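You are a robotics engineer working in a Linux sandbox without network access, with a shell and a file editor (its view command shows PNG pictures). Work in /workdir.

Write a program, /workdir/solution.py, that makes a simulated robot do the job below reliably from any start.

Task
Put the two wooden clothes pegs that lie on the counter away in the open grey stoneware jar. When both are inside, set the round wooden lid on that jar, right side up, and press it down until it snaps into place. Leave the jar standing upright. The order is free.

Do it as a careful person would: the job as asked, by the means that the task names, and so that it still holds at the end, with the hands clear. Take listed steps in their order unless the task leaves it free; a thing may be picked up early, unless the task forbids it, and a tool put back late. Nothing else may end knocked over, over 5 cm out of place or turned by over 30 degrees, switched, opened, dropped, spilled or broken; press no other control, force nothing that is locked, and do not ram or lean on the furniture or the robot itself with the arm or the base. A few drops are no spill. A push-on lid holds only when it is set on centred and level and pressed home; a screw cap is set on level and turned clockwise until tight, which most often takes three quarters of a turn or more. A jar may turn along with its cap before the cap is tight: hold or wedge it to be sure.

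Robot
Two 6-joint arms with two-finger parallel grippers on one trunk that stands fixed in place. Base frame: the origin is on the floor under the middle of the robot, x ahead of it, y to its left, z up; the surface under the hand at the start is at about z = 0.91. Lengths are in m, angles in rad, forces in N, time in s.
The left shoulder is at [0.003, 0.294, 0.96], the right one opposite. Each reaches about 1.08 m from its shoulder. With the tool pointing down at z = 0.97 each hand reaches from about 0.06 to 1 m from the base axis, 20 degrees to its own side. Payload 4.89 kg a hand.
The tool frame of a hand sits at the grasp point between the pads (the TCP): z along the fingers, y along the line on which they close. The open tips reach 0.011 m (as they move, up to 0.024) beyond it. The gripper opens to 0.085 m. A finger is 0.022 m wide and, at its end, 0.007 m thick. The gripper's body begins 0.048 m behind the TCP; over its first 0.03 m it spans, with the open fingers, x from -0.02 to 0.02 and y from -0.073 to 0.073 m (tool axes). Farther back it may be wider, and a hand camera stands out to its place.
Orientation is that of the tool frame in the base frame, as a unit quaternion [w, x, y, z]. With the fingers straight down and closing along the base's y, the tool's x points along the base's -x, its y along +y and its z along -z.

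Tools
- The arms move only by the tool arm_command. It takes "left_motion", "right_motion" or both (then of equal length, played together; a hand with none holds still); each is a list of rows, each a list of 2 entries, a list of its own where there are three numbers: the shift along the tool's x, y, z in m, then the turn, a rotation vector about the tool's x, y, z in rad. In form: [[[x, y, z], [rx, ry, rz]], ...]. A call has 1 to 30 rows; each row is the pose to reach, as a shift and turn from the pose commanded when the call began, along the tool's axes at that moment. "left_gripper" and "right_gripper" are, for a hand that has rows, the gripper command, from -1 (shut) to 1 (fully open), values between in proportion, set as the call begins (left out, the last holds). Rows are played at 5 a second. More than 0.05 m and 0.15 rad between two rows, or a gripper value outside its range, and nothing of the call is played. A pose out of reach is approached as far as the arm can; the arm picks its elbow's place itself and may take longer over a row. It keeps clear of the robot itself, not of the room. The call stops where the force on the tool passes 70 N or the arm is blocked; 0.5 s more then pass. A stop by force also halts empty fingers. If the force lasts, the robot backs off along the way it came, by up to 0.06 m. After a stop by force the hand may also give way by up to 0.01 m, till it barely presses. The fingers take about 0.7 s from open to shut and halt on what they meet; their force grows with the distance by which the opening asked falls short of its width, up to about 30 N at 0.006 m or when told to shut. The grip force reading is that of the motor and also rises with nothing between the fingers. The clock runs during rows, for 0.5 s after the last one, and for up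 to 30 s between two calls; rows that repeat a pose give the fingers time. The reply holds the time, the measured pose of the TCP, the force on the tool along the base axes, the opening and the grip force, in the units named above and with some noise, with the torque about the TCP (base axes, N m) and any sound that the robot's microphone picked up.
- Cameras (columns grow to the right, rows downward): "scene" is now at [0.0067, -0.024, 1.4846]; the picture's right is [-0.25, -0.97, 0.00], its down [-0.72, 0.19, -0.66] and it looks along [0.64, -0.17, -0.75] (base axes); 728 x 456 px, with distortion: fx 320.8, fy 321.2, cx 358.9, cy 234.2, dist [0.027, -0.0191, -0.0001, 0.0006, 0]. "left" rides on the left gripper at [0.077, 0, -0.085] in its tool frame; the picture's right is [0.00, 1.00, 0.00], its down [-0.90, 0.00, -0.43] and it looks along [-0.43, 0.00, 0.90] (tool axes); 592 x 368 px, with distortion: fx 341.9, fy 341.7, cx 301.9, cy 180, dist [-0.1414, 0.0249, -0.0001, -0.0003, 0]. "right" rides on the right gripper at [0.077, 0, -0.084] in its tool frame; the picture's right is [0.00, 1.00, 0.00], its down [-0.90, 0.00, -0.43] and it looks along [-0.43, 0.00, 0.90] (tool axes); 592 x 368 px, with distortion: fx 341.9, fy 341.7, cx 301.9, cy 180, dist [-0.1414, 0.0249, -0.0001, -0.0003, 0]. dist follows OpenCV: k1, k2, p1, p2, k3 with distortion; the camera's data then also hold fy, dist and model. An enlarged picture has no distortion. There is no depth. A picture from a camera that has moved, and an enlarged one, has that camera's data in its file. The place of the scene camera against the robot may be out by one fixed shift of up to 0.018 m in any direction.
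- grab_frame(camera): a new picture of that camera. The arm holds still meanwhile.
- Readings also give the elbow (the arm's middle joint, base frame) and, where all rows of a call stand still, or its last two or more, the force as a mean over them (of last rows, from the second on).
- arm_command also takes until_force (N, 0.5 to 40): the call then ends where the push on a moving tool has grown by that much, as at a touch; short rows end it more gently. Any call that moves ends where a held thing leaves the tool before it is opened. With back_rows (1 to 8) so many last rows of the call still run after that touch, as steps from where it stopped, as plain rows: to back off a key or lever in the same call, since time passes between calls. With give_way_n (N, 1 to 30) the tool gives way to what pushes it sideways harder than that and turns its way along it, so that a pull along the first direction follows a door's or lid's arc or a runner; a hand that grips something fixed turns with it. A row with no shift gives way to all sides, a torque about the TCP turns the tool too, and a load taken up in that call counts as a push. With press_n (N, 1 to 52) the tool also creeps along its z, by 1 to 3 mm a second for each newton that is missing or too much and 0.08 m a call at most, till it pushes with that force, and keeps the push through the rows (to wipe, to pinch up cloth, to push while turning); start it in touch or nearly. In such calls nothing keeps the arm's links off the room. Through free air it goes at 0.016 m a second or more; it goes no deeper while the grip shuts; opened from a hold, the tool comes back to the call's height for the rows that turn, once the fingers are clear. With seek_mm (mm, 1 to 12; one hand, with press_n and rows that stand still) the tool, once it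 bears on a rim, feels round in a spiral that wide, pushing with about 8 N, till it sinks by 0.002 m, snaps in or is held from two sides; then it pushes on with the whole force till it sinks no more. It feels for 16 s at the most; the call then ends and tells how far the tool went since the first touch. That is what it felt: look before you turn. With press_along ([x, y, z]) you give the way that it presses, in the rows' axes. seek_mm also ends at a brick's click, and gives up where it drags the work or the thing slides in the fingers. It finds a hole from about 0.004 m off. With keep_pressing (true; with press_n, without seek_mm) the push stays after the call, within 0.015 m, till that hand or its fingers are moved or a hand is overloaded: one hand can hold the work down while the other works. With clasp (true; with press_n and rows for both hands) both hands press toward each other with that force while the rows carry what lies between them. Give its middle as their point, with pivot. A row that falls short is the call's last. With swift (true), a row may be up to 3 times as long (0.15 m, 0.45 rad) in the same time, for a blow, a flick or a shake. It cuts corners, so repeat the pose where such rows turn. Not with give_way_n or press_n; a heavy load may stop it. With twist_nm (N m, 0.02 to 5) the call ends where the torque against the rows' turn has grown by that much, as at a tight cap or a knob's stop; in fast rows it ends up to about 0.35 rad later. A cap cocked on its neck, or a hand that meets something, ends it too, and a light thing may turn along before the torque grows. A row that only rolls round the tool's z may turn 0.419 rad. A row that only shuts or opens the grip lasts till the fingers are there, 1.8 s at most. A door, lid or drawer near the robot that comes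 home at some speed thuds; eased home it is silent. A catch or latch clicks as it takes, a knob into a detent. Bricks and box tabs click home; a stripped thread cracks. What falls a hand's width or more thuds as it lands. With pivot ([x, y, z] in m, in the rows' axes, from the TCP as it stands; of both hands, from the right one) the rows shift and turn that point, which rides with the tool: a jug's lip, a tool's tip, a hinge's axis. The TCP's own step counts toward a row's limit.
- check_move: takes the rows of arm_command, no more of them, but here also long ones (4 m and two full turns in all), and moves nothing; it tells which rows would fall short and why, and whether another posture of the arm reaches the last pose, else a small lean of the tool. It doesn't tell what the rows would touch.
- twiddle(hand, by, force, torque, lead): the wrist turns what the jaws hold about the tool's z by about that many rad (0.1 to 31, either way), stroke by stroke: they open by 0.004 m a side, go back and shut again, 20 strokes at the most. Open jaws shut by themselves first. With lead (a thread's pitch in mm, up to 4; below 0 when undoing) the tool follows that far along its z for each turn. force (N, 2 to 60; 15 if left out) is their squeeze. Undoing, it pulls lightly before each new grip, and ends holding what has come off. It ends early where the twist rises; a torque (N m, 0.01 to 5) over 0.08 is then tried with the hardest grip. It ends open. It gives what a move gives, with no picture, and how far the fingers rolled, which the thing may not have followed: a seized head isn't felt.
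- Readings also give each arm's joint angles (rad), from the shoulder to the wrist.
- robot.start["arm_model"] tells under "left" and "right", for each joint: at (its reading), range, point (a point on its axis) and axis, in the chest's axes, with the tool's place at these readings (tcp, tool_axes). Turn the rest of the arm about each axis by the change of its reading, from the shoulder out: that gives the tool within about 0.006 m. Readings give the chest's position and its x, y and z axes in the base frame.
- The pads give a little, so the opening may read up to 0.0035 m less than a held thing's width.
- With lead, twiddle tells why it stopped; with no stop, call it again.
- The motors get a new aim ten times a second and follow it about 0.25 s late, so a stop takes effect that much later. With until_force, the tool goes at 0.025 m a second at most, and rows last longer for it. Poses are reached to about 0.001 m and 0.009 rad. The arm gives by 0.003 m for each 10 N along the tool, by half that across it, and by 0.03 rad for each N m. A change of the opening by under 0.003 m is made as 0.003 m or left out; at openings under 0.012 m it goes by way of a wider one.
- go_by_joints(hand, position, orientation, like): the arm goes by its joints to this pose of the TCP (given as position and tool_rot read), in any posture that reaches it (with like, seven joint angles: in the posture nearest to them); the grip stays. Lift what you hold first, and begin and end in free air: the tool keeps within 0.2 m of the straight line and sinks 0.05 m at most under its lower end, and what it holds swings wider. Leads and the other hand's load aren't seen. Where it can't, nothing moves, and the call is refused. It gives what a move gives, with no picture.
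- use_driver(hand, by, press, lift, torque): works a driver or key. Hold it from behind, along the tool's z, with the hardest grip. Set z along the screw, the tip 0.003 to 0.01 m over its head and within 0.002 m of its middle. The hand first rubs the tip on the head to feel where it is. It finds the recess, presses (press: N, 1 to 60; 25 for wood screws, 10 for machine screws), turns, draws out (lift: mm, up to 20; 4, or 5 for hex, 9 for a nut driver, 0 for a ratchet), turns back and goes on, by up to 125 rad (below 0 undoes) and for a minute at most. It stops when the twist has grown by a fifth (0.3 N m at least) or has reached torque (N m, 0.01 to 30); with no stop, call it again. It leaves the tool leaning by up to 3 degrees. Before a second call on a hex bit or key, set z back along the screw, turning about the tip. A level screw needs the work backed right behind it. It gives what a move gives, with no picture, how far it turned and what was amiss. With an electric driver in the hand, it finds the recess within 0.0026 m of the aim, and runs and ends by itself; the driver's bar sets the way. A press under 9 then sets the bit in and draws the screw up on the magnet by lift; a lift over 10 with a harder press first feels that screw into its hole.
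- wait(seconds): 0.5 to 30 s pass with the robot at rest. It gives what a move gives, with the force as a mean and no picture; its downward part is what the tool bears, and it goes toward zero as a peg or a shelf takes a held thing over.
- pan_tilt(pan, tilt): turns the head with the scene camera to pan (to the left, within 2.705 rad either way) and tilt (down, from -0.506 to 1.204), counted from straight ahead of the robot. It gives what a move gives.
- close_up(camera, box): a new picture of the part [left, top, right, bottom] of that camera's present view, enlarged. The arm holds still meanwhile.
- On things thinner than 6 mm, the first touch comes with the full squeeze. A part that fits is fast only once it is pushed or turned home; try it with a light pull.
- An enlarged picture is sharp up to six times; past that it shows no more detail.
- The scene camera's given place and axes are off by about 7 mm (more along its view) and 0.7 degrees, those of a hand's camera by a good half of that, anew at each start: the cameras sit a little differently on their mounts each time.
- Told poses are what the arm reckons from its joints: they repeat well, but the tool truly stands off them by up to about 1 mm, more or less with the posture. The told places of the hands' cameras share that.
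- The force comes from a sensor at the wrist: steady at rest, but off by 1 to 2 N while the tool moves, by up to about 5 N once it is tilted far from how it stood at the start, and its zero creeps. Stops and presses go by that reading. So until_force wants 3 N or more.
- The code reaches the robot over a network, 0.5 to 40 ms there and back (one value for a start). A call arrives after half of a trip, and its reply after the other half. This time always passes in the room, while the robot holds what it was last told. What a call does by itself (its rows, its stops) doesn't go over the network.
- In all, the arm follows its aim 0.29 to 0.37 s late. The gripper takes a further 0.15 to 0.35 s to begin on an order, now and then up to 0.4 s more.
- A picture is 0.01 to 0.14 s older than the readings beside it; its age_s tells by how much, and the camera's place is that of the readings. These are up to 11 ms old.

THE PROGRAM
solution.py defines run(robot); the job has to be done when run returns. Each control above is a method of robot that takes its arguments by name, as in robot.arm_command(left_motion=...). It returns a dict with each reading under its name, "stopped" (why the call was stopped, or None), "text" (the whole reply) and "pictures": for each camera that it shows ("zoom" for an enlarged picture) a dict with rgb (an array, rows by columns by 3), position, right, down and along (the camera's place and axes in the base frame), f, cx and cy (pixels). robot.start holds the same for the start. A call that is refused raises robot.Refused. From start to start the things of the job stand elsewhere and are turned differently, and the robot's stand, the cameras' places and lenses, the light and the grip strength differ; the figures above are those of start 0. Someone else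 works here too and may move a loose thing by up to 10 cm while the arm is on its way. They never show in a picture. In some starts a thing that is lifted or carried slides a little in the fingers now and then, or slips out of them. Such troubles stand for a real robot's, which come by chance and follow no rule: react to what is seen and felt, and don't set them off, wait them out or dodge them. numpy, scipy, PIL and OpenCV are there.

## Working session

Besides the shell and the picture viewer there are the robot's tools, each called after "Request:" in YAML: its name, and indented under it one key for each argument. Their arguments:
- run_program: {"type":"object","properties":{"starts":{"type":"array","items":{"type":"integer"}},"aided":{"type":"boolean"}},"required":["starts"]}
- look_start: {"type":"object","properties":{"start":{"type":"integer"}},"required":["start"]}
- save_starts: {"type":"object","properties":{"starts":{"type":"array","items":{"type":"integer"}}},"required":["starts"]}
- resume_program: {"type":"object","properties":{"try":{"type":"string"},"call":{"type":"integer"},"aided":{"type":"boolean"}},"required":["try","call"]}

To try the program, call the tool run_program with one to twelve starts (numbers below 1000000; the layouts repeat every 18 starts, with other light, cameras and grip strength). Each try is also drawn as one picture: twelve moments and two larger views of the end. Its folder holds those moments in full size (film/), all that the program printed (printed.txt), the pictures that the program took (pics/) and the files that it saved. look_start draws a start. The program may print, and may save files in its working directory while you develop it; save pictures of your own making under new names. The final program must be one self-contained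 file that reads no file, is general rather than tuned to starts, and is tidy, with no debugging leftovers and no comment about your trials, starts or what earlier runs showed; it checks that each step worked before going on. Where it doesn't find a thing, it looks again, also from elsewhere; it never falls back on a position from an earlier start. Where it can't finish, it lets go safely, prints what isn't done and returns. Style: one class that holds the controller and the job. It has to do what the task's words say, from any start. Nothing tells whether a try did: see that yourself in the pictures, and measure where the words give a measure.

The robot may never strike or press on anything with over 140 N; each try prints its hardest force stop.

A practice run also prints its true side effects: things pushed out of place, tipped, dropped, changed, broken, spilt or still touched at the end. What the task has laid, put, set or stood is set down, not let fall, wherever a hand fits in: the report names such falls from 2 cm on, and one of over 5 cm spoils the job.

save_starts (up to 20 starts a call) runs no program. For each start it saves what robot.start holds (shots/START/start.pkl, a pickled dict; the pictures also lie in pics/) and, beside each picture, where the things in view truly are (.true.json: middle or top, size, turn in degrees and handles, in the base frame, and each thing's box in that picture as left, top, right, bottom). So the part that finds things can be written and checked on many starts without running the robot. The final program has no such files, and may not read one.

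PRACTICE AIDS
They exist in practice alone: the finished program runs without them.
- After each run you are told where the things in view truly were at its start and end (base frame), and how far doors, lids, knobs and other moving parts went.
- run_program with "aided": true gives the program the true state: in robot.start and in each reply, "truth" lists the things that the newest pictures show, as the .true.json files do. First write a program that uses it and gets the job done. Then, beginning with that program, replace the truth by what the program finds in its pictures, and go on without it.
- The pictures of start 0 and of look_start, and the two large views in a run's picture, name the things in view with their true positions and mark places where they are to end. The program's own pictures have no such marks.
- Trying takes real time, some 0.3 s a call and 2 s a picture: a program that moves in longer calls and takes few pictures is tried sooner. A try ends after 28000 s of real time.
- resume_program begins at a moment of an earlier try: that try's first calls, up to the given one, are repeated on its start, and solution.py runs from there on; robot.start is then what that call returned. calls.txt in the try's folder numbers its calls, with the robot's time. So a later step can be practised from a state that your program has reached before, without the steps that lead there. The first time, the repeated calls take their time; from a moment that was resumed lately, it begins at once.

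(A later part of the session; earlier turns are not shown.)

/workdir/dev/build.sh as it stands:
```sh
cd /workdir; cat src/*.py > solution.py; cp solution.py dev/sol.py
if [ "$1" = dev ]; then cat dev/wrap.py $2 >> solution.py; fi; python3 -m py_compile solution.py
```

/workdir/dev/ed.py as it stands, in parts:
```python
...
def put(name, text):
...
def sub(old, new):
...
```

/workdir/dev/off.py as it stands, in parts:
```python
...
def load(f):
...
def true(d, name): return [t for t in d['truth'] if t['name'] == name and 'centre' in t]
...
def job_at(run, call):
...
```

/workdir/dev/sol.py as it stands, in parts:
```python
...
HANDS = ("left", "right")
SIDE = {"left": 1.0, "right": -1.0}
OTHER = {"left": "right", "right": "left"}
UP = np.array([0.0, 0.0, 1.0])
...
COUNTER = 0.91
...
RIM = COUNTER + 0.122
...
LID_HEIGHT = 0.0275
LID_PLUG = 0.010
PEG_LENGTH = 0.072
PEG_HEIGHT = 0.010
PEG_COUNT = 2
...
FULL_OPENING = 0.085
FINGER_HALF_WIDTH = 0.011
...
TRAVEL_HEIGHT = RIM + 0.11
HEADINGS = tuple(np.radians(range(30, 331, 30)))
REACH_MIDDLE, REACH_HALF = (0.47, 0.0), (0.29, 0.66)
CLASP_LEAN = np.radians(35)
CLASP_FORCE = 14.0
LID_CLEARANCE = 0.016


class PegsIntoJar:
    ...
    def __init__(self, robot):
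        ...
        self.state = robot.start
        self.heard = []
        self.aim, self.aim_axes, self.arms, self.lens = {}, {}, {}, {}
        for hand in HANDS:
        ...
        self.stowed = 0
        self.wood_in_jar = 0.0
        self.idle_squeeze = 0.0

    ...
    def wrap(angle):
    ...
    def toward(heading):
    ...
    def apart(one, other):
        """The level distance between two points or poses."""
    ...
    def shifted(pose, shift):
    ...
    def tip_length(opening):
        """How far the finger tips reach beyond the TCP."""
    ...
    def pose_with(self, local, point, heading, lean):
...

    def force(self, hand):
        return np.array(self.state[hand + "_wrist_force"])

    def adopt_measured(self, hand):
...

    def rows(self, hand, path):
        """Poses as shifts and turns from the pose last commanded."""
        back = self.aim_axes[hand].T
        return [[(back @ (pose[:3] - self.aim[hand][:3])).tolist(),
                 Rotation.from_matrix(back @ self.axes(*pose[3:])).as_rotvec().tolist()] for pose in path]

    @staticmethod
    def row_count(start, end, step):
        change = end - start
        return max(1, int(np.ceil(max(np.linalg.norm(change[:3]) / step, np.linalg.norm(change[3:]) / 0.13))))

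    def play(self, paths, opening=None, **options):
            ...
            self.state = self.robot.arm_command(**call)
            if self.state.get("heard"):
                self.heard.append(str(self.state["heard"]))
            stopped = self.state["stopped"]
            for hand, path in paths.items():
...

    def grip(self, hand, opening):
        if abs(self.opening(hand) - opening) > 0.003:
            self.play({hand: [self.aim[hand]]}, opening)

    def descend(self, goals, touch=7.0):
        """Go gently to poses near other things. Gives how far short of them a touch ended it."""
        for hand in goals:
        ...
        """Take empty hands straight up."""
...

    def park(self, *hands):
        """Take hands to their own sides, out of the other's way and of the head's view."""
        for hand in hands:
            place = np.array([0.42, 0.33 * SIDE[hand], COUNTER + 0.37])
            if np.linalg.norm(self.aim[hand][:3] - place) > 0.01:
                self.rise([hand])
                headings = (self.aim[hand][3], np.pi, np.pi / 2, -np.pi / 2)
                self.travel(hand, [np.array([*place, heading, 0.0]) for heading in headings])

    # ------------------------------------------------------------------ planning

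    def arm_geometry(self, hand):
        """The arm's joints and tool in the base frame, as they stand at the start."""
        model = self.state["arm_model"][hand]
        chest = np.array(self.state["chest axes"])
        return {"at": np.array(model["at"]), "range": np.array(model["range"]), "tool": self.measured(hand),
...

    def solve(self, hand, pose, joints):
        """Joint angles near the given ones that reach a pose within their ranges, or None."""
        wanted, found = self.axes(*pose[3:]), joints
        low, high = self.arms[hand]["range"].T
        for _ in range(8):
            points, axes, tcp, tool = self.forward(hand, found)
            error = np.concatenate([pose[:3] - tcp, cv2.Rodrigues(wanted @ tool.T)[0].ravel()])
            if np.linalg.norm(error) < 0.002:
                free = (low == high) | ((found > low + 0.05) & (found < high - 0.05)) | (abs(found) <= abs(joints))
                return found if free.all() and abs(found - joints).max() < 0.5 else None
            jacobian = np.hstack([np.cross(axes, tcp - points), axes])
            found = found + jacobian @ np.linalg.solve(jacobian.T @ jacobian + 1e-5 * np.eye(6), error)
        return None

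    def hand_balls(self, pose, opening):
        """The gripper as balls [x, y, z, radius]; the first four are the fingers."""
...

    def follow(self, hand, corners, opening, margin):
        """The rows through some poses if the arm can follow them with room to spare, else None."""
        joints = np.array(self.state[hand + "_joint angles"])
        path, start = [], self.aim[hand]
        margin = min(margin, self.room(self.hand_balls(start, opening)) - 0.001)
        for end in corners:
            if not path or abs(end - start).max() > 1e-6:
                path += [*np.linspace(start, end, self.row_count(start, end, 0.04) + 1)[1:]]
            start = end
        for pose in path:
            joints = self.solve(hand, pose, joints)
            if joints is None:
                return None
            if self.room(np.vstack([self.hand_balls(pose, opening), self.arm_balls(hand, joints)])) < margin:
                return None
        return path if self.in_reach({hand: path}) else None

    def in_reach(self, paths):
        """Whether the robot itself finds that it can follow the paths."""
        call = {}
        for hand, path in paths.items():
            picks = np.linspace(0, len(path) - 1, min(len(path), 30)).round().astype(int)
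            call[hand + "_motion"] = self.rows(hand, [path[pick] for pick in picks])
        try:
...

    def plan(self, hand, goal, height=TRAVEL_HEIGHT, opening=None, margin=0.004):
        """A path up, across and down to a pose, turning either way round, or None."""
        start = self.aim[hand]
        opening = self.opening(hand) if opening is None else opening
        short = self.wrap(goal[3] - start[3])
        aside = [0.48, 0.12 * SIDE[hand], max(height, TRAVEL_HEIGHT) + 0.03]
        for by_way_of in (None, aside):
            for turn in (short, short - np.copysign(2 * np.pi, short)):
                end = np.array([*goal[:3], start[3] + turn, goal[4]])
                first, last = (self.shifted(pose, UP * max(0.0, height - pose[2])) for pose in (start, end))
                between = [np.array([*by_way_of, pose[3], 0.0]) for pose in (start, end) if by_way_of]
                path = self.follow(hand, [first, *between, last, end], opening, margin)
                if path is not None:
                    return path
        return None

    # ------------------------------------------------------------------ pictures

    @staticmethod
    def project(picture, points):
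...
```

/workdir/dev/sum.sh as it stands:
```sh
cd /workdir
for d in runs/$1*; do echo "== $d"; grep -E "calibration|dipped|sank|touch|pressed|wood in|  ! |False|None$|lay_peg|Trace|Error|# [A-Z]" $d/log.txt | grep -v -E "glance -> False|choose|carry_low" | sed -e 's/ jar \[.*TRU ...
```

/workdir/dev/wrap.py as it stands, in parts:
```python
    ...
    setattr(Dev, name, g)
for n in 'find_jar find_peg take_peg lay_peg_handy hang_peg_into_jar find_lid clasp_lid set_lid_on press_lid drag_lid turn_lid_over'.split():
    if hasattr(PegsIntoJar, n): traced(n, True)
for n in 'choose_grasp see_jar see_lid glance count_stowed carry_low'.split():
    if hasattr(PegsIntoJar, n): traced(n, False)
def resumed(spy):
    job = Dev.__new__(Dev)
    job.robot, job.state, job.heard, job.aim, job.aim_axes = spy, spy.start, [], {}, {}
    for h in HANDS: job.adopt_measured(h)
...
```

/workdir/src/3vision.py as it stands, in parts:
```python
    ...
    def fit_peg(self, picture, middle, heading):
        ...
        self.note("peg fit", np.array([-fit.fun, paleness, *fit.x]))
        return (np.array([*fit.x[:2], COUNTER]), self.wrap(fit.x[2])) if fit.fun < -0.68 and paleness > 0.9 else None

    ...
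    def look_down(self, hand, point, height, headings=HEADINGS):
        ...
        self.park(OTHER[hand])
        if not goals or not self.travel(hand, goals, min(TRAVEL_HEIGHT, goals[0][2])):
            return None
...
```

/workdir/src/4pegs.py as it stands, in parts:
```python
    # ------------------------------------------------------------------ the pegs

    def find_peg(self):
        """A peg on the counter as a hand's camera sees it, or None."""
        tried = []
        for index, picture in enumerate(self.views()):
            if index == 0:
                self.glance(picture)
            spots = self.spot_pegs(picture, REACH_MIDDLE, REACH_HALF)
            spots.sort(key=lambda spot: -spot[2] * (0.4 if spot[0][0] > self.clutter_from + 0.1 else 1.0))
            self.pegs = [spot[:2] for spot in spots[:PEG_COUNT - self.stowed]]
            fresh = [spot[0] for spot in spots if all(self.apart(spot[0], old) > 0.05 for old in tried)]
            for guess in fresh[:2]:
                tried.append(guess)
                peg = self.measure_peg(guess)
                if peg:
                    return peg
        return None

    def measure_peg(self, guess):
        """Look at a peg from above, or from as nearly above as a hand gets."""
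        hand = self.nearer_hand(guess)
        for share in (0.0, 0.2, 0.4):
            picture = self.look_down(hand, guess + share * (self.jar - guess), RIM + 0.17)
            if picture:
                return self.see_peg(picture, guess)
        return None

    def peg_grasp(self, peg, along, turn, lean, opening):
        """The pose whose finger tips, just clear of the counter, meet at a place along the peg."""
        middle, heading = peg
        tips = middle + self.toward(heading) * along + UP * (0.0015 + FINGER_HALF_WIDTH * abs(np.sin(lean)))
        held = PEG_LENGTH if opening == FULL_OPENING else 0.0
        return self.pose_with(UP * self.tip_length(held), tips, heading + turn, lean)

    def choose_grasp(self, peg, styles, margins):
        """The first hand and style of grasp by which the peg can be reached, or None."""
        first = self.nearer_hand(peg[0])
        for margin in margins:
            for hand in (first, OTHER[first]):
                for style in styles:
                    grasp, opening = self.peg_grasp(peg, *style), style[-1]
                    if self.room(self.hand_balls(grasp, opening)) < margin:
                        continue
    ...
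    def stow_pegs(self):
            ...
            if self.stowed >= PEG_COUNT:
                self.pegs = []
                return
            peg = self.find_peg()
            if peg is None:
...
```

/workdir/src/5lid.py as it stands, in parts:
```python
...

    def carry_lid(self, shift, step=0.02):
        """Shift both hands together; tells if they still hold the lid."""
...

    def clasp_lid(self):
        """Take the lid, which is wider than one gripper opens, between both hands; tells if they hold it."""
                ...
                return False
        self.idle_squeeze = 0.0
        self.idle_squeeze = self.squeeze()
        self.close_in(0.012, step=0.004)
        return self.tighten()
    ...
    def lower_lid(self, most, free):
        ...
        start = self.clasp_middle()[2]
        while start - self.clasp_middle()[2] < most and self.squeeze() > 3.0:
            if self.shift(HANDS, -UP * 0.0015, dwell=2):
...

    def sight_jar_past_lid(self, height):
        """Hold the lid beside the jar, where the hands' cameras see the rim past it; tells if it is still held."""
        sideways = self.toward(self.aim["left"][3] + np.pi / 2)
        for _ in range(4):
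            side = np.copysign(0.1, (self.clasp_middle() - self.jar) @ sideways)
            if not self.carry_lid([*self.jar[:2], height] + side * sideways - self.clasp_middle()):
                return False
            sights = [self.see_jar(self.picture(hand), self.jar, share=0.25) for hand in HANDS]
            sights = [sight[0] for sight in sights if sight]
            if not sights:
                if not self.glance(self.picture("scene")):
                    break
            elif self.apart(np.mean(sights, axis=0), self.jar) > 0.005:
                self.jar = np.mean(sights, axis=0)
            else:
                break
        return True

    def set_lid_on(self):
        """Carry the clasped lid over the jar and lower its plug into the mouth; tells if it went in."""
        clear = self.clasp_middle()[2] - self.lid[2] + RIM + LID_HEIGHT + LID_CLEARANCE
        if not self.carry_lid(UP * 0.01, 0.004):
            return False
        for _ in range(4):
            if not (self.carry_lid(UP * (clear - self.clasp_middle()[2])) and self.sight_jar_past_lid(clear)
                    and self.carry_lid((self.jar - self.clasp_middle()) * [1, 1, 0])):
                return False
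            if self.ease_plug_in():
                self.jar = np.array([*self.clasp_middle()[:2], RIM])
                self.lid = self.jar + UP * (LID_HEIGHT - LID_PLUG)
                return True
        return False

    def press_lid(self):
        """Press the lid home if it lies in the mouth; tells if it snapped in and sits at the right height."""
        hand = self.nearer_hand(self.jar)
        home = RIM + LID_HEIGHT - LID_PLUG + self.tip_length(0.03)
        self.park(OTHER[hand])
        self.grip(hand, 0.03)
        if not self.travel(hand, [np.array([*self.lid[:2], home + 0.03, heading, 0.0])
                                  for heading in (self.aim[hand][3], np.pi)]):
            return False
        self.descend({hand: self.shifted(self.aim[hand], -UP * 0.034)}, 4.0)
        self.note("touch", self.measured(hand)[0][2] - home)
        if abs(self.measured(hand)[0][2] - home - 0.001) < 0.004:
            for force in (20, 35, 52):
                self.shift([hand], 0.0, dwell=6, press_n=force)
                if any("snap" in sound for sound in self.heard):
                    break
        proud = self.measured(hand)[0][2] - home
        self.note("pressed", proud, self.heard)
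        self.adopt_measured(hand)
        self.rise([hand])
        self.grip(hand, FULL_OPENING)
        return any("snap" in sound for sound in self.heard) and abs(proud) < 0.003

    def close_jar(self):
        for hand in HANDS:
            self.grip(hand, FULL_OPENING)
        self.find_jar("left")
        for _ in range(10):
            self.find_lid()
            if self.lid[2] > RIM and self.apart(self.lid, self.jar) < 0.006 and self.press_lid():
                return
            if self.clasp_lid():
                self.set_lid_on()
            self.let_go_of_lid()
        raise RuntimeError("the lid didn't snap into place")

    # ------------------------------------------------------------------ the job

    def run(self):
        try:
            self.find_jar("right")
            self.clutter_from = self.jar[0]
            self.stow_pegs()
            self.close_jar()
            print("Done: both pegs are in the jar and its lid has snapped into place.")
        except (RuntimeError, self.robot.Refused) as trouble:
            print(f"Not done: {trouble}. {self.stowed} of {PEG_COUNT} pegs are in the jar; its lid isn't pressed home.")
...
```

```bash
cd /workdir && python3 - <<'E'
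import sys; sys.path.insert(0,'dev')
from ed import *
put('rows','''
    def rows(self, hand, path):
        """Poses as shifts and turns from the pose last commanded; the turns run on past a half turn."""
        back, rows, last = self.aim_axes[hand].T, [], np.zeros(3)
        for pose in path:
            turn = Rotation.from_matrix(back @ self.axes(*pose[3:])).as_rotvec()
            last = turn if turn @ last > -1 else turn * (1 - 2 * np.pi / np.linalg.norm(turn))
            rows.append([(back @ (pose[:3] - self.aim[hand][:3])).tolist(), last.tolist()])
        return rows
''')
put('grip','''
    def grip(self, hand, opening):
        self.carried = np.zeros((0, 4))
        if abs(self.opening(hand) - opening) > 0.003:
            self.play({hand: [self.aim[hand]]}, opening)
''')
put('travel','''
    def travel(self, hand, goals, heights=(TRAVEL_HEIGHT,)):
        """Go to the first of some poses that can be reached by way of one of the heights; tells if it got there."""
        for height in heights:
            for goal in goals:
                path = self.plan(hand, goal, height)
                if path is not None:
                    return not self.play({hand: path})
        return False
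''')
put('park','''
    def park(self, *hands):
        """Take hands to their own sides, out of the other's way and of the head's view."""
        for hand in hands:
            place = np.array([0.42, 0.33 * SIDE[hand], COUNTER + 0.37])
            for _ in range(5):
                if np.linalg.norm(self.aim[hand][:3] - place) < 0.02:
                    break
                self.rise([hand])
                goals = [np.array([*place, heading, 0.0]) for heading in self.turns(hand, HEADINGS[2::3])]
                if not self.travel(hand, goals):
                    self.shift([hand], (place - self.aim[hand][:3]) / 4, step=0.01, until_force=10.0)
            else:
                raise RuntimeError(f"the {hand} arm doesn't get back to its side")
''')
put('solve','''
    def solve(self, hand, pose, joints):
        """Joint angles near the given ones that reach a pose without nearing their ends, or None."""
        wanted, found = self.axes(*pose[3:]), joints
        low, high = self.arms[hand]["range"].T
        low, high = np.minimum(low + 0.12, joints - 0.005), np.maximum(high - 0.12, joints + 0.005)
        for _ in range(8):
            points, axes, tcp, tool = self.forward(hand, found)
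            error = np.concatenate([pose[:3] - tcp, cv2.Rodrigues(wanted @ tool.T)[0].ravel()])
            if np.linalg.norm(error) < 0.002:
                return found if np.all((found > low) & (found < high) & (abs(found - joints) < 0.5)) else None
            jacobian = np.hstack([np.cross(axes, tcp - points), axes])
            found = found + jacobian @ np.linalg.solve(jacobian.T @ jacobian + 1e-5 * np.eye(6), error)
        return None
''')
put('hand_balls','''
    def hand_balls(self, pose, opening, carried=()):
        """The gripper and what it carries as balls [x, y, z, radius]; the first four are the fingers."""
        half, tip = opening / 2, self.tip_length(opening)
        pairs = [(half + 0.005, tip - 0.011, 0.012), (half + 0.012, tip - 0.036, 0.016),
                 (0.024 + 0.85 * half, tip - 0.052, 0.017), (0.044 + 0.25 * half, -0.062, 0.021)]
        balls = np.array([[0, side * y, z, radius] for y, z, radius in pairs for side in (1, -1)]
                         + [[0, 0, -0.06, 0.025], [0, 0, -0.115, 0.044], [0.08, 0, -0.09, 0.026],
                            [-0.043, 0, -0.09, 0.02], [-0.043, 0, -0.115, 0.02], *carried])
        balls[:, :3] = balls[:, :3] @ self.axes(*pose[3:]).T + pose[:3]
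        return balls
''')
put('room','''
    def room(self, balls, others=()):
        """The least gap between the balls and the things, the counter, what stands behind the jar and other balls."""
        ground = COUNTER + np.clip(balls[4:, 0] - self.clutter_from, 0, 0.16)
        gaps = [(balls[4:, 2] - balls[4:, 3] - ground).min()]
        for x, y, top, radius in self.posts():
            beside = np.hypot(balls[:, 0] - x, balls[:, 1] - y) - radius
            gaps.append((np.hypot(beside.clip(0), (balls[:, 2] - top).clip(0)) - balls[:, 3]).min())
        if len(others):
            between = np.linalg.norm(balls[:, None, :3] - others[:, :3], axis=-1)
            gaps.append((between - balls[:, 3:] - others[:, 3]).min() - 0.012)
        return min(gaps)
''')
put('follow','''
    def follow(self, hand, corners, opening, margin):
        """The rows through some poses if the arm can follow them with room to spare and its elbow bent, else None."""
        other, joints = OTHER[hand], self.joints(hand)
        others = np.vstack([self.hand_balls(self.aim[other], self.opening(other)),
                            self.arm_balls(other, self.joints(other))])

        def room(pose, joints):
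            balls = np.vstack([self.hand_balls(pose, opening, self.carried), self.arm_balls(hand, joints)])
            return self.room(balls, others)

        path, start = [], self.aim[hand]
        margin = min(margin, room(start, joints) - 0.001)
        for end in corners:
            if not path or abs(end - start).max() > 1e-6:
                path += [*np.linspace(start, end, self.row_count(start, end, 0.04) + 1)[1:]]
            start = end
        for pose in path:
            joints = self.solve(hand, pose, joints)
            if joints is None or room(pose, joints) < margin:
                return None
        return path if joints[3] > 0.5 and self.in_reach({hand: path}) else None
''')
put('plan','''
    def plan(self, hand, goal, height=TRAVEL_HEIGHT, opening=None, margin=0.004):
        """A path up to a height, across and down to a pose, turning either way round, or None."""
        start = self.aim[hand]
        opening = self.opening(hand) if opening is None else opening
        if self.room(self.hand_balls(goal, opening, self.carried)) < margin:
            return None
        short = self.wrap(goal[3] - start[3])
        for detour in (False, True):
            for turn in (short, short - np.copysign(2 * np.pi, short)):
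                end = np.array([*goal[:3], start[3] + turn, goal[4]])
                first, last = (self.shifted(pose, UP * max(0.0, height - pose[2])) for pose in (start, end))
                between = [np.array([0.48, 0.12 * SIDE[hand], height + 0.03, pose[3], 0.0])
                           for pose in (start, end) if detour]
                path = self.follow(hand, [first, *between, last, end], opening, margin)
                if path is not None:
                    return path
        return None
''')
sub('''    def force(self, hand):''','''    def joints(self, hand):
        return np.array(self.state[hand + "_joint angles"])

    def force(self, hand):''')
sub("self.travel(hand, goals, min(TRAVEL_HEIGHT, goals[0][2]))","self.travel(hand, goals, (min(TRAVEL_HEIGHT, goals[0][2]), TRAVEL_HEIGHT))")
sub("fit.fun < -0.68 and paleness > 0.9","fit.fun < -0.7 and paleness > 1.0")
sub("        self.pegs = []\n        self.clutter_from","        self.pegs = []\n        self.carried = np.zeros((0, 4))\n        self.clutter_from")
sub("CLASP_LEAN =","PEG_OPENING = 0.034\nPEG_LIFT = 0.018\nCLASP_LEAN =")

open('src/4pegs.py','w').write('''    # ------------------------------------------------------------------ the pegs

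    def find_peg(self):
        """A peg on the counter as a hand's camera sees it, or None."""
        tried = []
        for index, picture in enumerate(self.views()):
            if index == 0:
                self.glance(picture)
            spots = self.spot_pegs(picture, REACH_MIDDLE, REACH_HALF)
            spots.sort(key=lambda spot: -spot[2] * (0.4 if spot[0][0] > self.clutter_from + 0.1 else 1.0))
            self.pegs = [spot[:2] for spot in spots[:PEG_COUNT - self.stowed]]
            fresh = [spot[0] for spot in spots if all(self.apart(spot[0], old) > 0.05 for old in tried)]
            for guess in fresh[:2]:
                tried.append(guess)
                peg = self.measure_peg(guess)
                if peg:
                    return peg
        return None

    def measure_peg(self, guess):
        """Look at a peg from above, or from as nearly above as a hand gets."""
        hand = self.nearer_hand(guess)
        for share in (0.0, 0.2, 0.4):
            picture = self.look_down(hand, guess + share * (self.jar - guess), RIM + 0.17)
            if picture:
                return self.see_peg(picture, guess)
        return None

    def peg_grasp(self, peg, along, turn, lean, opening):
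        """The pose whose finger tips, just clear of the counter, meet at a place along the peg."""
        middle, heading = peg
        tips = middle + self.toward(heading) * along + UP * (0.0015 + FINGER_HALF_WIDTH * abs(np.sin(lean)))
        held = PEG_LENGTH if opening == FULL_OPENING else 0.0
        return self.pose_with(UP * self.tip_length(held), tips, heading + turn, lean)

    def choose_grasp(self, peg, styles, margin):
        """The first hand and style of grasp by which the peg can be reached, or None."""
        first = self.nearer_hand(peg[0])
        for hand in (first, OTHER[first]):
            for style in styles:
                grasp, opening = self.peg_grasp(peg, *style), style[-1]
                if self.room(self.hand_balls(grasp, opening)) < margin:
                    continue
                self.park(OTHER[hand])
                if self.plan(hand, grasp, opening=opening, margin=margin) is not None:
                    return hand, style
        return None

    def holds_peg(self, hand):
        return 0.005 < self.opening(hand) < PEG_LENGTH + 0.004

    def take_peg(self, peg, hand, style):
        """Grip a peg, looking at it again from just above, and lift it a little; tells if it is held."""
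        if hand not in self.lens_error:
            self.find_jar(hand)
        self.grip(hand, style[-1])
        grasp = self.peg_grasp(peg, *style)
        if not self.travel(hand, [self.shifted(grasp, UP * 0.15)]):
            return False
        if self.glance(self.picture("scene")):
            return False
        for height in (0.04, 0.0):
            self.shift([hand], 0.0)
            seen = self.see_peg(self.picture(hand), peg[0], 0.09)
            if seen is None or self.apart(seen[0], peg[0]) > 0.02 or abs(np.sin(seen[1] - peg[1])) > 0.25:
                return False
            peg = seen[0], peg[1] + self.wrap(2 * (seen[1] - peg[1])) / 2
            short = self.descend({hand: self.shifted(self.peg_grasp(peg, *style), UP * height)})
            if short > 0.004:
                return False
        if short > 0:
            self.shift([hand], UP * 0.001)
        self.grip(hand, 0.0)
        if not self.holds_peg(hand):
            return False
        body = peg[0] + UP * PEG_HEIGHT / 2 + np.outer([-0.03, -0.01, 0.01, 0.03], self.toward(peg[1]))
        self.carried = np.column_stack([(body - self.aim[hand][:3]) @ self.aim_axes[hand], np.full(4, 0.009)])
        return not self.shift([hand], UP * PEG_LIFT, step=0.007) and self.holds_peg(hand)

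    def carry_peg_low(self, hand, goals):
        height = self.aim[hand][2]
        return self.travel(hand, goals, (height, height + 0.015))

    def set_peg_down(self, hand):
        """Lower the held peg until it rests on what is below it, and let go."""
        lowest = self.hand_balls(self.aim[hand], 0.0, self.carried)[-len(self.carried):, 2].min()
        self.descend({hand: self.shifted(self.aim[hand], UP * (COUNTER + PEG_HEIGHT / 2 - lowest))}, 4.0)
        self.grip(hand, min(FULL_OPENING, self.opening(hand) + 0.02))

    def lay_peg_handy(self, peg):
        """Take an awkward peg any way that fits and lay it on a free spot, turned for a slanting grip."""
        leans = np.radians([0, 20, -20, 35, -35, 50])
        styles = [(along, turn, lean, opening) for along, opening in ((0.0, PEG_OPENING), (-0.023, 0.026), (0.02, 0.03))
                  for lean in leans for turn in (0, np.pi)]
        styles += [(0.0, turn, lean, FULL_OPENING) for lean in leans for turn in (np.pi / 2, -np.pi / 2)]
        spots = [np.array([self.clutter_from - back, y, COUNTER])
                 for back in (0.1, 0.15, 0.2) for y in np.arange(-0.28, 0.2, 0.04)]
        spots.sort(key=lambda spot: self.apart(spot, peg[0]) + 2 * self.apart(spot, (0.45, -0.15)))
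        headings = sorted(np.radians([130, 165, 200]), key=lambda heading: abs(self.wrap(heading - peg[1])))
        places = [(spot, heading) for spot in spots for heading in headings
                  if all(self.apart(spot, post) > post[3] + 0.065 for post in self.posts())
                  and self.room(self.hand_balls(self.peg_grasp((spot, heading), *NOSE_GRIPS[0]), PEG_OPENING)) > 0.018]
        usual = self.clutter_from
        for self.clutter_from, margin in ((usual, 0.012), (usual, 0.002), (max(usual, peg[0][0] + 0.04), 0.002)):
            choice = self.choose_grasp(peg, styles, margin)
            if choice:
                break
        else:
            raise RuntimeError("a peg lies where the fingers can't get at it")
        hand, style = choice
        if self.take_peg(peg, hand, style):
            goals = [self.shifted(self.peg_grasp(place, *style), UP * PEG_LIFT) for place in places]
            if not self.carry_peg_low(hand, goals[:12]) and self.holds_peg(hand):
                self.travel(hand, goals)
            if self.holds_peg(hand):
                self.set_peg_down(hand)
        self.rise([hand])
        self.clutter_from = usual

    def bring_peg_to_jar(self, hand):
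        """Carry the peg low to the jar's foot, so as not to raise it near the counter's edge; tells if it holds."""
        pose, gripped = self.aim[hand], self.opening(hand)
        local = self.carried[:, :3].mean(0)
        middle = pose[:3] + self.aim_axes[hand] @ local
        if self.apart(middle, self.jar) > 0.17:
            goals = [self.pose_with(local, [*self.jar[:2], middle[2]] + 0.155 * self.toward(way), heading, pose[4])
                     for way in np.radians([140, 170, 200, 230]) for heading in HEADINGS[1:-1]]
            goals.sort(key=lambda goal: self.apart(goal, pose) + 0.1 * abs(self.wrap(goal[3] - pose[3])))
            self.carry_peg_low(hand, goals)
        if self.holds_peg(hand) and abs(self.opening(hand) - gripped) > 0.0004:
            self.set_peg_down(hand)
            return False
        return self.holds_peg(hand)

    def hang_peg_into_jar(self, hand):
        """Lower the held peg, forked end first, to the jar's floor and let go; tells if that was done."""

        def inside(heading):
            """The knuckles are wider than the mouth: they come down to just over it, across its middle."""
            return self.pose_with(-UP * 0.032, self.jar, heading, np.radians(-10))

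        for _ in range(6):
            if not self.holds_peg(hand):
                return False
            goals = [self.shifted(inside(heading), UP * 0.145) for heading in self.turns(hand, HEADINGS[1:-1])]
            if not self.travel(hand, goals):
                continue
            self.shift([hand], 0.0)
            before, sight = self.jar, self.see_jar(self.picture(hand), self.jar)
            if not sight:
                self.find_jar(hand)
                continue
            self.jar = sight[0]
            if self.apart(self.jar, before) > 0.01 or not self.holds_peg(hand):
                continue
            goal = inside(self.aim[hand][3])
            self.move({hand: self.shifted(goal, UP * 0.125)})
            short = self.descend({hand: goal}, 4.0)
            if short < 0.03 and self.holds_peg(hand):
                if short > 0:
                    self.shift([hand], UP * 0.003)
                self.grip(hand, self.opening(hand) + 0.009)
                self.rise([hand], RIM + 0.03, 0.015)
                return True
            self.rise([hand])
        raise RuntimeError("a peg can't be brought into the jar")

    def stow_peg(self, peg):
        """Take a peg slantwise by its nose, so that it hangs far enough below the fingers to be set down in the jar."""
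        choice = self.choose_grasp(peg, NOSE_GRIPS, 0.012)
        if choice is None:
            self.lay_peg_handy(peg)
            return
        hand, style = choice
        if self.take_peg(peg, hand, style) and self.bring_peg_to_jar(hand):
            released, aimed_at = self.hang_peg_into_jar(hand), self.jar
            self.rise([hand])
            self.grip(hand, FULL_OPENING)
            self.find_jar(hand)
            self.count_in(released and self.apart(self.jar, aimed_at) < 0.01)

    def count_in(self, expected):
        """Count one more peg if the last look into the jar showed it, or if it can lie hidden under another."""
        self.note("wood in jar", expected, self.wood_counted, self.wood_in_jar)
        if self.wood_in_jar > self.wood_counted + 0.35 or (expected and self.stowed):
            self.stowed, self.wood_counted = self.stowed + 1, self.wood_in_jar

    def stow_pegs(self):
        for _ in range(24):
            peg = self.find_peg()
            if peg is None:
                raise RuntimeError("no further peg is to be seen on the counter")
            self.stow_peg(peg)
            self.carried = np.zeros((0, 4))
            if self.stowed == PEG_COUNT:
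                self.pegs = []
                return
        raise RuntimeError("the pegs couldn't be got into the jar")

''')
sub("PEG_LIFT = 0.018\n","PEG_LIFT = 0.018\nNOSE_GRIPS = [(-0.023, 0.0, np.radians(lean), PEG_OPENING) for lean in (50, 42)]\n")
sub("        self.wood_in_jar = 0.0\n","        self.wood_in_jar = self.wood_counted = 0.0\n")
E
sh dev/build.sh dev; cat > dev/cover.py <<'E'
import sys,time; sys.path.insert(0,'/workdir/dev')
from off import *
j=job_at('015_start1',6); j.park=lambda *h:None; j.clutter_from=0.6
print('reach: look_down headings / release headings')
for hand in HANDS:
  for x in (0.46,0.56,0.63,0.73):
    o=[]
    for y in (-0.18,-0.08,0.0,0.08,0.18):
        j.jar=np.array([x,y,RIM])
        a=sum(j.plan(hand,j.pose_with(j.lens[hand],j.jar+UP*0.22,h,0.3)) is not None for h in HEADINGS)
        b=sum(j.plan(hand,j.shifted(j.pose_with(-UP*0.032,j.jar,h,np.radians(-10)),UP*0.145),opening=0.01) is not None for h in HEADINGS[1:-1])
        c=j.plan(hand,j.clasp_poses(j.jar+UP*0.05,0.0,0.0)[hand],height=1.09) is not None
        o.append('%2d/%d/%d'%(a,b,c))
    print(hand,x,*o)
E
python3 dev/cover.py
```

```text
reach: look_down headings / release headings
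left 0.46  5/4/1  8/9/1 10/9/1 10/9/1 11/9/1
left 0.56  3/6/1  6/9/1  8/9/1 10/9/1 11/9/1
left 0.63  2/0/1  4/7/1  6/9/1  8/9/1 11/9/1
left 0.73  1/0/1  2/0/1  3/5/1  6/8/1  7/9/1
right 0.46 11/9/1 10/9/1 10/9/1  8/9/1  5/4/1
right 0.56 11/9/1 10/9/1  8/9/1  6/9/1  3/6/1
right 0.63 11/9/1  8/9/1  6/9/1  4/7/1  2/0/1
right 0.73  7/9/1  6/8/1  3/5/1  2/0/1  1/0/1
```

```bash
cd /workdir && python3 - <<'E'
import sys; sys.path.insert(0,'dev')
from off import *
L=[]
for i in range(18):
    T=json.load(open(f'shots/{i}/pics/000_scene.true.json'))['things']
    g=lambda n:[np.array(t['centre']) for t in T if t['name']==n and 'centre' in t][0]
    L.append((g('stoneware jar'),g('lid')))
pickle.dump(L,open('dev/layouts.pkl','wb'))
j=job_at('015_start1',6); rng=np.random.default_rng(0)
for who in (0,1,2):
    bad=[];n=0
    for jar,lid in L:
        for k in range(30 if who<2 else 1):
            d=j.toward(rng.uniform(0,7))*rng.uniform(.03,.1)
            j.jar=np.array([*(jar+d*(who==0))[:2],RIM]); j.lid=np.array([*(lid+d*(who==1))[:2],COUNTER+LID_HEIGHT]); j.clutter_from=jar[0]
            if j.apart(j.jar,j.lid)<0.12: continue
            n+=1; ax=j.clasp_axes()
            if who==2: print(np.degrees(ax[0]).round(),end=' ')
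            if not ax: bad.append(np.round((j.lid-j.jar)[:2],2).tolist())
    print(who,n,len(bad),bad[:10])
E
```

```text
0 524 3 [[-0.01, 0.12], [-0.01, 0.13], [-0.03, 0.13]]
1 533 115 [[-0.06, 0.18], [-0.03, 0.19], [-0.01, 0.19], [-0.05, 0.14], [-0.04, 0.18], [-0.04, 0.18], [-0.03, 0.19], [-0.06, 0.17], [-0.04, 0.16], [-0.05, 0.2]]
0.0 0.0 -10.0 -25.0 0.0 -10.0 -20.0 -15.0 0.0 0.0 0.0 -20.0 -25.0 -25.0 -5.0 -30.0 0.0 -10.0 2 18 0 []
```

```bash
cd /workdir && python3 - <<'E'
import sys; sys.path.insert(0,'dev')
from off import *
L=pickle.load(open('dev/layouts.pkl','rb'))
j=job_at('015_start1',6); rng=np.random.default_rng(0)
for who in (0,1):
    bad=[];n=0;A=[]
    for jar,lid in L:
        for k in range(30):
            d=j.toward(rng.uniform(0,7))*rng.uniform(.03,.1)
            j.jar=np.array([*(jar+d*(who==0))[:2],RIM]); j.lid=np.array([*(lid+d*(who==1))[:2],COUNTER+LID_HEIGHT]); j.clutter_from=max(jar[0],j.lid[0]+0.08)
            if j.apart(j.jar,j.lid)<0.12: continue
            n+=1; ax=j.clasp_axes()
            if not ax: bad.append(np.round((j.lid-j.jar)[:2],2).tolist())
            else: A.append(np.degrees(ax[0]))
    print(who,n,len(bad),bad[:10],np.histogram(A,np.arange(-62,63,15))[0])
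E
sed -n '/def clasp_axes/,/def load/p' src/5lid.py | head -5
```

```text
0 524 3 [[-0.01, 0.12], [-0.01, 0.13], [-0.03, 0.13]] [ 35  40  68  71 306   0   0   0]
1 533 17 [[-0.01, 0.13], [-0.04, 0.12], [-0.03, 0.15], [-0.03, 0.13], [-0.01, 0.15], [-0.04, 0.13], [-0.01, 0.17], [-0.04, 0.13], [-0.02, 0.14], [-0.04, 0.14]] [ 10  81  89  78 255   1   2   0]
    def clasp_axes(self):
        """Turns of the clasp that leave the hands room beside the jar, the best first."""
        rated = []
        lid, self.lid = self.lid, None
        for axis in np.radians(np.arange(-60, 61, 5)):
```

```bash
cd /workdir && python3 - <<'E'
import sys; sys.path.insert(0,'dev')
from ed import *
put('clasp_axes','''
    def clasp_axes(self):
        """Turns of the clasp that leave the hands room beside the jar, the best first."""
        rated = []
        lid, self.lid = self.lid, None
        for axis in np.radians(np.arange(-60, 61, 5)):
            room = min(self.room(self.hand_balls(pose, FULL_OPENING))
                       for gap in (0.0, 0.016) for pose in self.clasp_poses(lid, axis, gap).values())
            if room > 0.003 or lid[2] > RIM:
                rated.append((min(room, 0.02) - 0.01 * abs(axis), axis))
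        self.lid = lid
        return [axis for _, axis in sorted(rated, reverse=True)]

    def flank_lid(self):
        """Bring the open hands high over either side of the lid. Gives the turn of their clasp, or None."""
        for hand in HANDS:
            self.grip(hand, FULL_OPENING)
        for axis in self.clasp_axes()[::2]:
            stations = [self.clasp_poses(top, axis, gap) for top, gap in
                        ((np.array([*self.lid[:2], TRAVEL_HEIGHT]), 0.02), (self.lid, 0.0), (self.jar + UP * 0.05, 0.0))]
            if (all(self.travel(hand, [stations[0][hand]]) for hand in HANDS)
                    and self.in_reach({hand: [poses[hand] for poses in stations] for hand in HANDS})):
                return axis
            self.park(*HANDS)
        return None
''')
put('clasp_lid','''
    def clasp_lid(self, axis):
        """Take the lid, which is wider than one gripper opens, between both hands; tells if they hold it."""
        if self.glance(self.picture("scene")):
            return False
        for height in (0.04, 0.0):
            self.shift(HANDS, 0.0)
            sight = self.see_lid(self.picture("left"), self.lid)
            if sight is None or self.apart(sight, self.lid) > 0.012:
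                return False
            self.lid[:2] = sight[:2]
            if self.descend(self.clasp_poses(self.lid + UP * height, axis, 0.014)) > 0.003:
                return False
        self.idle_squeeze += self.squeeze()
        self.close_in(0.012, step=0.004)
        return self.tighten()
''')
put('set_lid_on','''
    def set_lid_on(self):
        """Carry the clasped lid over the jar and lower its plug into the mouth, or else put it back."""
        rest = self.clasp_middle()
        clear = rest[2] - self.lid[2] + RIM + LID_HEIGHT + LID_CLEARANCE
        held = self.carry_lid(rest + UP * 0.01, 0.004)
        for tries_left in range(3, -1, -1):
            held = held and self.carry_lid([*self.clasp_middle()[:2], clear])
            if not (held and tries_left and self.sight_jar_past_lid(clear) and self.carry_lid([*self.jar[:2], clear])):
                break
            if self.ease_plug_in():
                self.jar = np.array([*self.clasp_middle()[:2], RIM])
                self.lid = self.jar + UP * (LID_HEIGHT - LID_PLUG)
                return True
        if self.holds_lid() and self.carry_lid([*rest[:2], clear]) and self.carry_lid(rest + UP * 0.01):
            self.lower_lid(0.02, self.load())
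        return False

    def touch_lid(self, hand):
        """Set the finger tips lightly on the lid's middle. Gives the height of its top, or None."""
        self.park(OTHER[hand])
        self.grip(hand, PRESS_OPENING)
        tips = self.tip_length(PRESS_OPENING)
        goals = [np.array([*(self.lid + UP * (tips + 0.025)), heading, 0.0]) for heading in self.turns(hand)]
        if self.travel(hand, goals) and self.descend({hand: self.shifted(self.aim[hand], -UP * 0.035)}, 4.0):
            return self.aim[hand][2] - tips
        return None

    def drag_lid(self):
        """Draw the lid under the finger tips toward the open counter in front of the jar."""
        way = min((self.jar + 0.21 * self.toward(heading) - self.lid for heading in np.radians([135, 225])),
                  key=np.linalg.norm) * [1, 1, 0]
        hand = self.nearer_hand(self.lid + way)
        if self.touch_lid(hand):
            self.shift([hand], way * min(1.0, 0.06 / np.linalg.norm(way)), step=0.006, press_n=8)
            self.adopt_measured(hand)
        self.rise([hand])

    def jog_lid_in(self):
        """Steer a lid that lies askew on the rim round a small circle, loosely caged, so that it drops in."""
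        axis = self.flank_lid()
        if axis is None:
            return
        top = self.jar + UP * (LID_HEIGHT - LID_PLUG / 2)
        if self.descend(self.clasp_poses(np.array([*self.lid[:2], top[2]]), axis, 0.018)) < 0.003:
            self.descend(self.clasp_poses(top, axis, 0.003))
            circle = [self.clasp_poses(top + 0.005 * self.toward(angle), axis, 0.003)
                      for angle in np.linspace(0, 2 * np.pi, 21)]
            self.play({hand: [poses[hand] for poses in circle] for hand in HANDS})
        self.let_go_of_lid()
''')
put('carry_lid','''
    def holds_lid(self):
        return self.squeeze() > 3.0

    def carry_lid(self, middle, step=0.02):
        """Take the middle between the hands to a place, keeping up the squeeze; tells if the lid is still held."""
        shift = middle - self.clasp_middle()
        count = int(np.ceil(np.linalg.norm(shift) / 0.08))
        for _ in range(count):
            self.shift(HANDS, shift / count, step=step)
            if not self.tighten():
                return False
        return np.linalg.norm(middle - self.clasp_middle()) < 0.005
''')
put('sight_jar_past_lid','''
    def sight_jar_past_lid(self, height):
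        """Hold the lid beside the jar, where the hands' cameras look past it; tells if they see the rim."""
        sideways = self.toward(self.aim["left"][3] + np.pi / 2)
        for _ in range(5):
            side = np.copysign(0.1, (self.clasp_middle() - self.jar) @ sideways - 0.05)
            if not self.carry_lid([*self.jar[:2], height] + side * sideways):
                return False
            sights = [self.see_jar(self.picture(hand), self.jar, share=0.25) for hand in HANDS]
            sights = [sight[0] for sight in sights if sight]
            if sights and self.apart(np.mean(sights, axis=0), self.jar) < 0.005:
                return True
            if sights:
                self.jar = np.mean(sights, axis=0)
            elif not self.glance(self.picture("scene")):
                return False
        return False
''')
sub("start - self.clasp_middle()[2] < most and self.squeeze() > 3.0","start - self.clasp_middle()[2] < most and self.holds_lid()")
put('press_lid','''
    def press_lid(self):
        """Press the lid home if it lies in the mouth; tells if it snapped in and sits at the right height."""
        hand, home = self.nearer_hand(self.lid), RIM + LID_HEIGHT - LID_PLUG
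        top = self.touch_lid(hand)
        self.note("touch", top and top - home)
        seated = top is not None and abs(top - home - 0.001) < 0.004
        for force in (20, 35, 52) if seated else ():
            self.shift([hand], 0.0, dwell=6, press_n=force)
            if self.snapped:
                break
        self.adopt_measured(hand)
        proud = self.aim[hand][2] - self.tip_length(PRESS_OPENING) - home
        self.note("pressed", proud, self.snapped)
        self.rise([hand])
        self.grip(hand, FULL_OPENING)
        return seated and self.snapped and abs(proud) < 0.003
''')
put('close_jar','''
    def close_jar(self):
        self.find_jar("left")
        for _ in range(10):
            self.find_lid()
            if self.lid[2] > RIM:
                if self.press_lid():
                    return
                self.jog_lid_in()
                continue
            if abs(self.lid[2] - COUNTER - LID_HEIGHT) < 0.007:
                self.lid[2] = COUNTER + LID_HEIGHT
            self.clutter_from = max(self.clutter_from, self.lid[0] + 0.08)
            axis = self.flank_lid()
            if axis is None:
                self.drag_lid()
                continue
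            is_on = self.clasp_lid(axis) and self.set_lid_on()
            self.let_go_of_lid()
            if not is_on:
                self.measure_jar("left", self.jar)
        raise RuntimeError("the lid didn't snap into place")
''')
sub('''            if self.state.get("heard"):
                self.heard.append(str(self.state["heard"]))
''','''            self.snapped |= "snap" in str(self.state.get("heard"))
''')
sub("        self.heard = []\n","")
sub("        self.idle_squeeze = 0.0\n","        self.idle_squeeze = 0.0\n        self.snapped = False\n")
sub("LID_CLEARANCE = 0.016\n","LID_CLEARANCE = 0.016\nPRESS_OPENING = 0.03\n")
put('choose_grasp','''
    def choose_grasp(self, peg, styles, margin, hands=HANDS):
        """The first hand and style of grasp by which the peg can be reached, or None."""
        for hand in sorted(hands, key=lambda hand: hand != self.nearer_hand(peg[0])):
            for style in styles:
                grasp, opening = self.peg_grasp(peg, *style), style[-1]
                if self.room(self.hand_balls(grasp, opening)) < margin:
                    continue
                self.park(OTHER[hand])
                if self.plan(hand, grasp, opening=opening, margin=margin) is not None:
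                    return hand, style
        return None
''')
sub('''        choice = self.choose_grasp(peg, NOSE_GRIPS, 0.012)
''','''        hands = [hand for hand in HANDS if self.apart(self.jar, self.arms[hand]["points"][0]) < 0.77]
        choice = self.choose_grasp(peg, NOSE_GRIPS, 0.012, hands or HANDS)
''')
sub('''        for _ in range(6):
            if not self.holds_peg(hand):
                return False
            goals''','''        low = self.aim[hand]
        for _ in range(6):
            if not self.holds_peg(hand):
                return False
            goals''')
sub('''            self.rise([hand])
        raise RuntimeError("a peg can't be brought into the jar")
''','''            self.rise([hand])
        if self.holds_peg(hand) and self.travel(hand, [low]):
            self.set_peg_down(hand)
        return False
''')
s=open('dev/wrap.py').read()
s=s.replace("job.heard, job.aim, job.aim_axes = spy, spy.start, [], {}, {}","job.snapped, job.aim, job.aim_axes = spy, spy.start, False, {}, {}").replace("drag_lid turn_lid_over","drag_lid jog_lid_in bring_peg_to_jar set_peg_down").replace("count_stowed carry_low","count_stowed carry_peg_low flank_lid")
open('dev/wrap.py','w').write(s)
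E
sed -i 's/choose|carry_low/choose/' dev/sum.sh; sh dev/build.sh dev; sed -n '/def tighten/,/def holds_lid/p' src/5lid.py
```

```text
    def tighten(self):
        """Close the hands in until they press firmly on the lid; tells if they do."""
        poses = self.clasp_poses(self.lid, 0.0, -0.006)
        for _ in range(14):
            missing = CLASP_FORCE - self.squeeze()
            if missing < 2.5:
                return True
            if self.apart(*(self.measured(hand)[0] for hand in HANDS)) < self.apart(*poses.values()):
                break
            self.close_in(min(0.002, 0.00025 * missing), dwell=1)
        return False

    def let_go_of_lid(self):
        self.close_in(-0.005, step=0.002)
        self.close_in(-0.013, step=0.007)
        self.rise(HANDS)

    def holds_lid(self):
```

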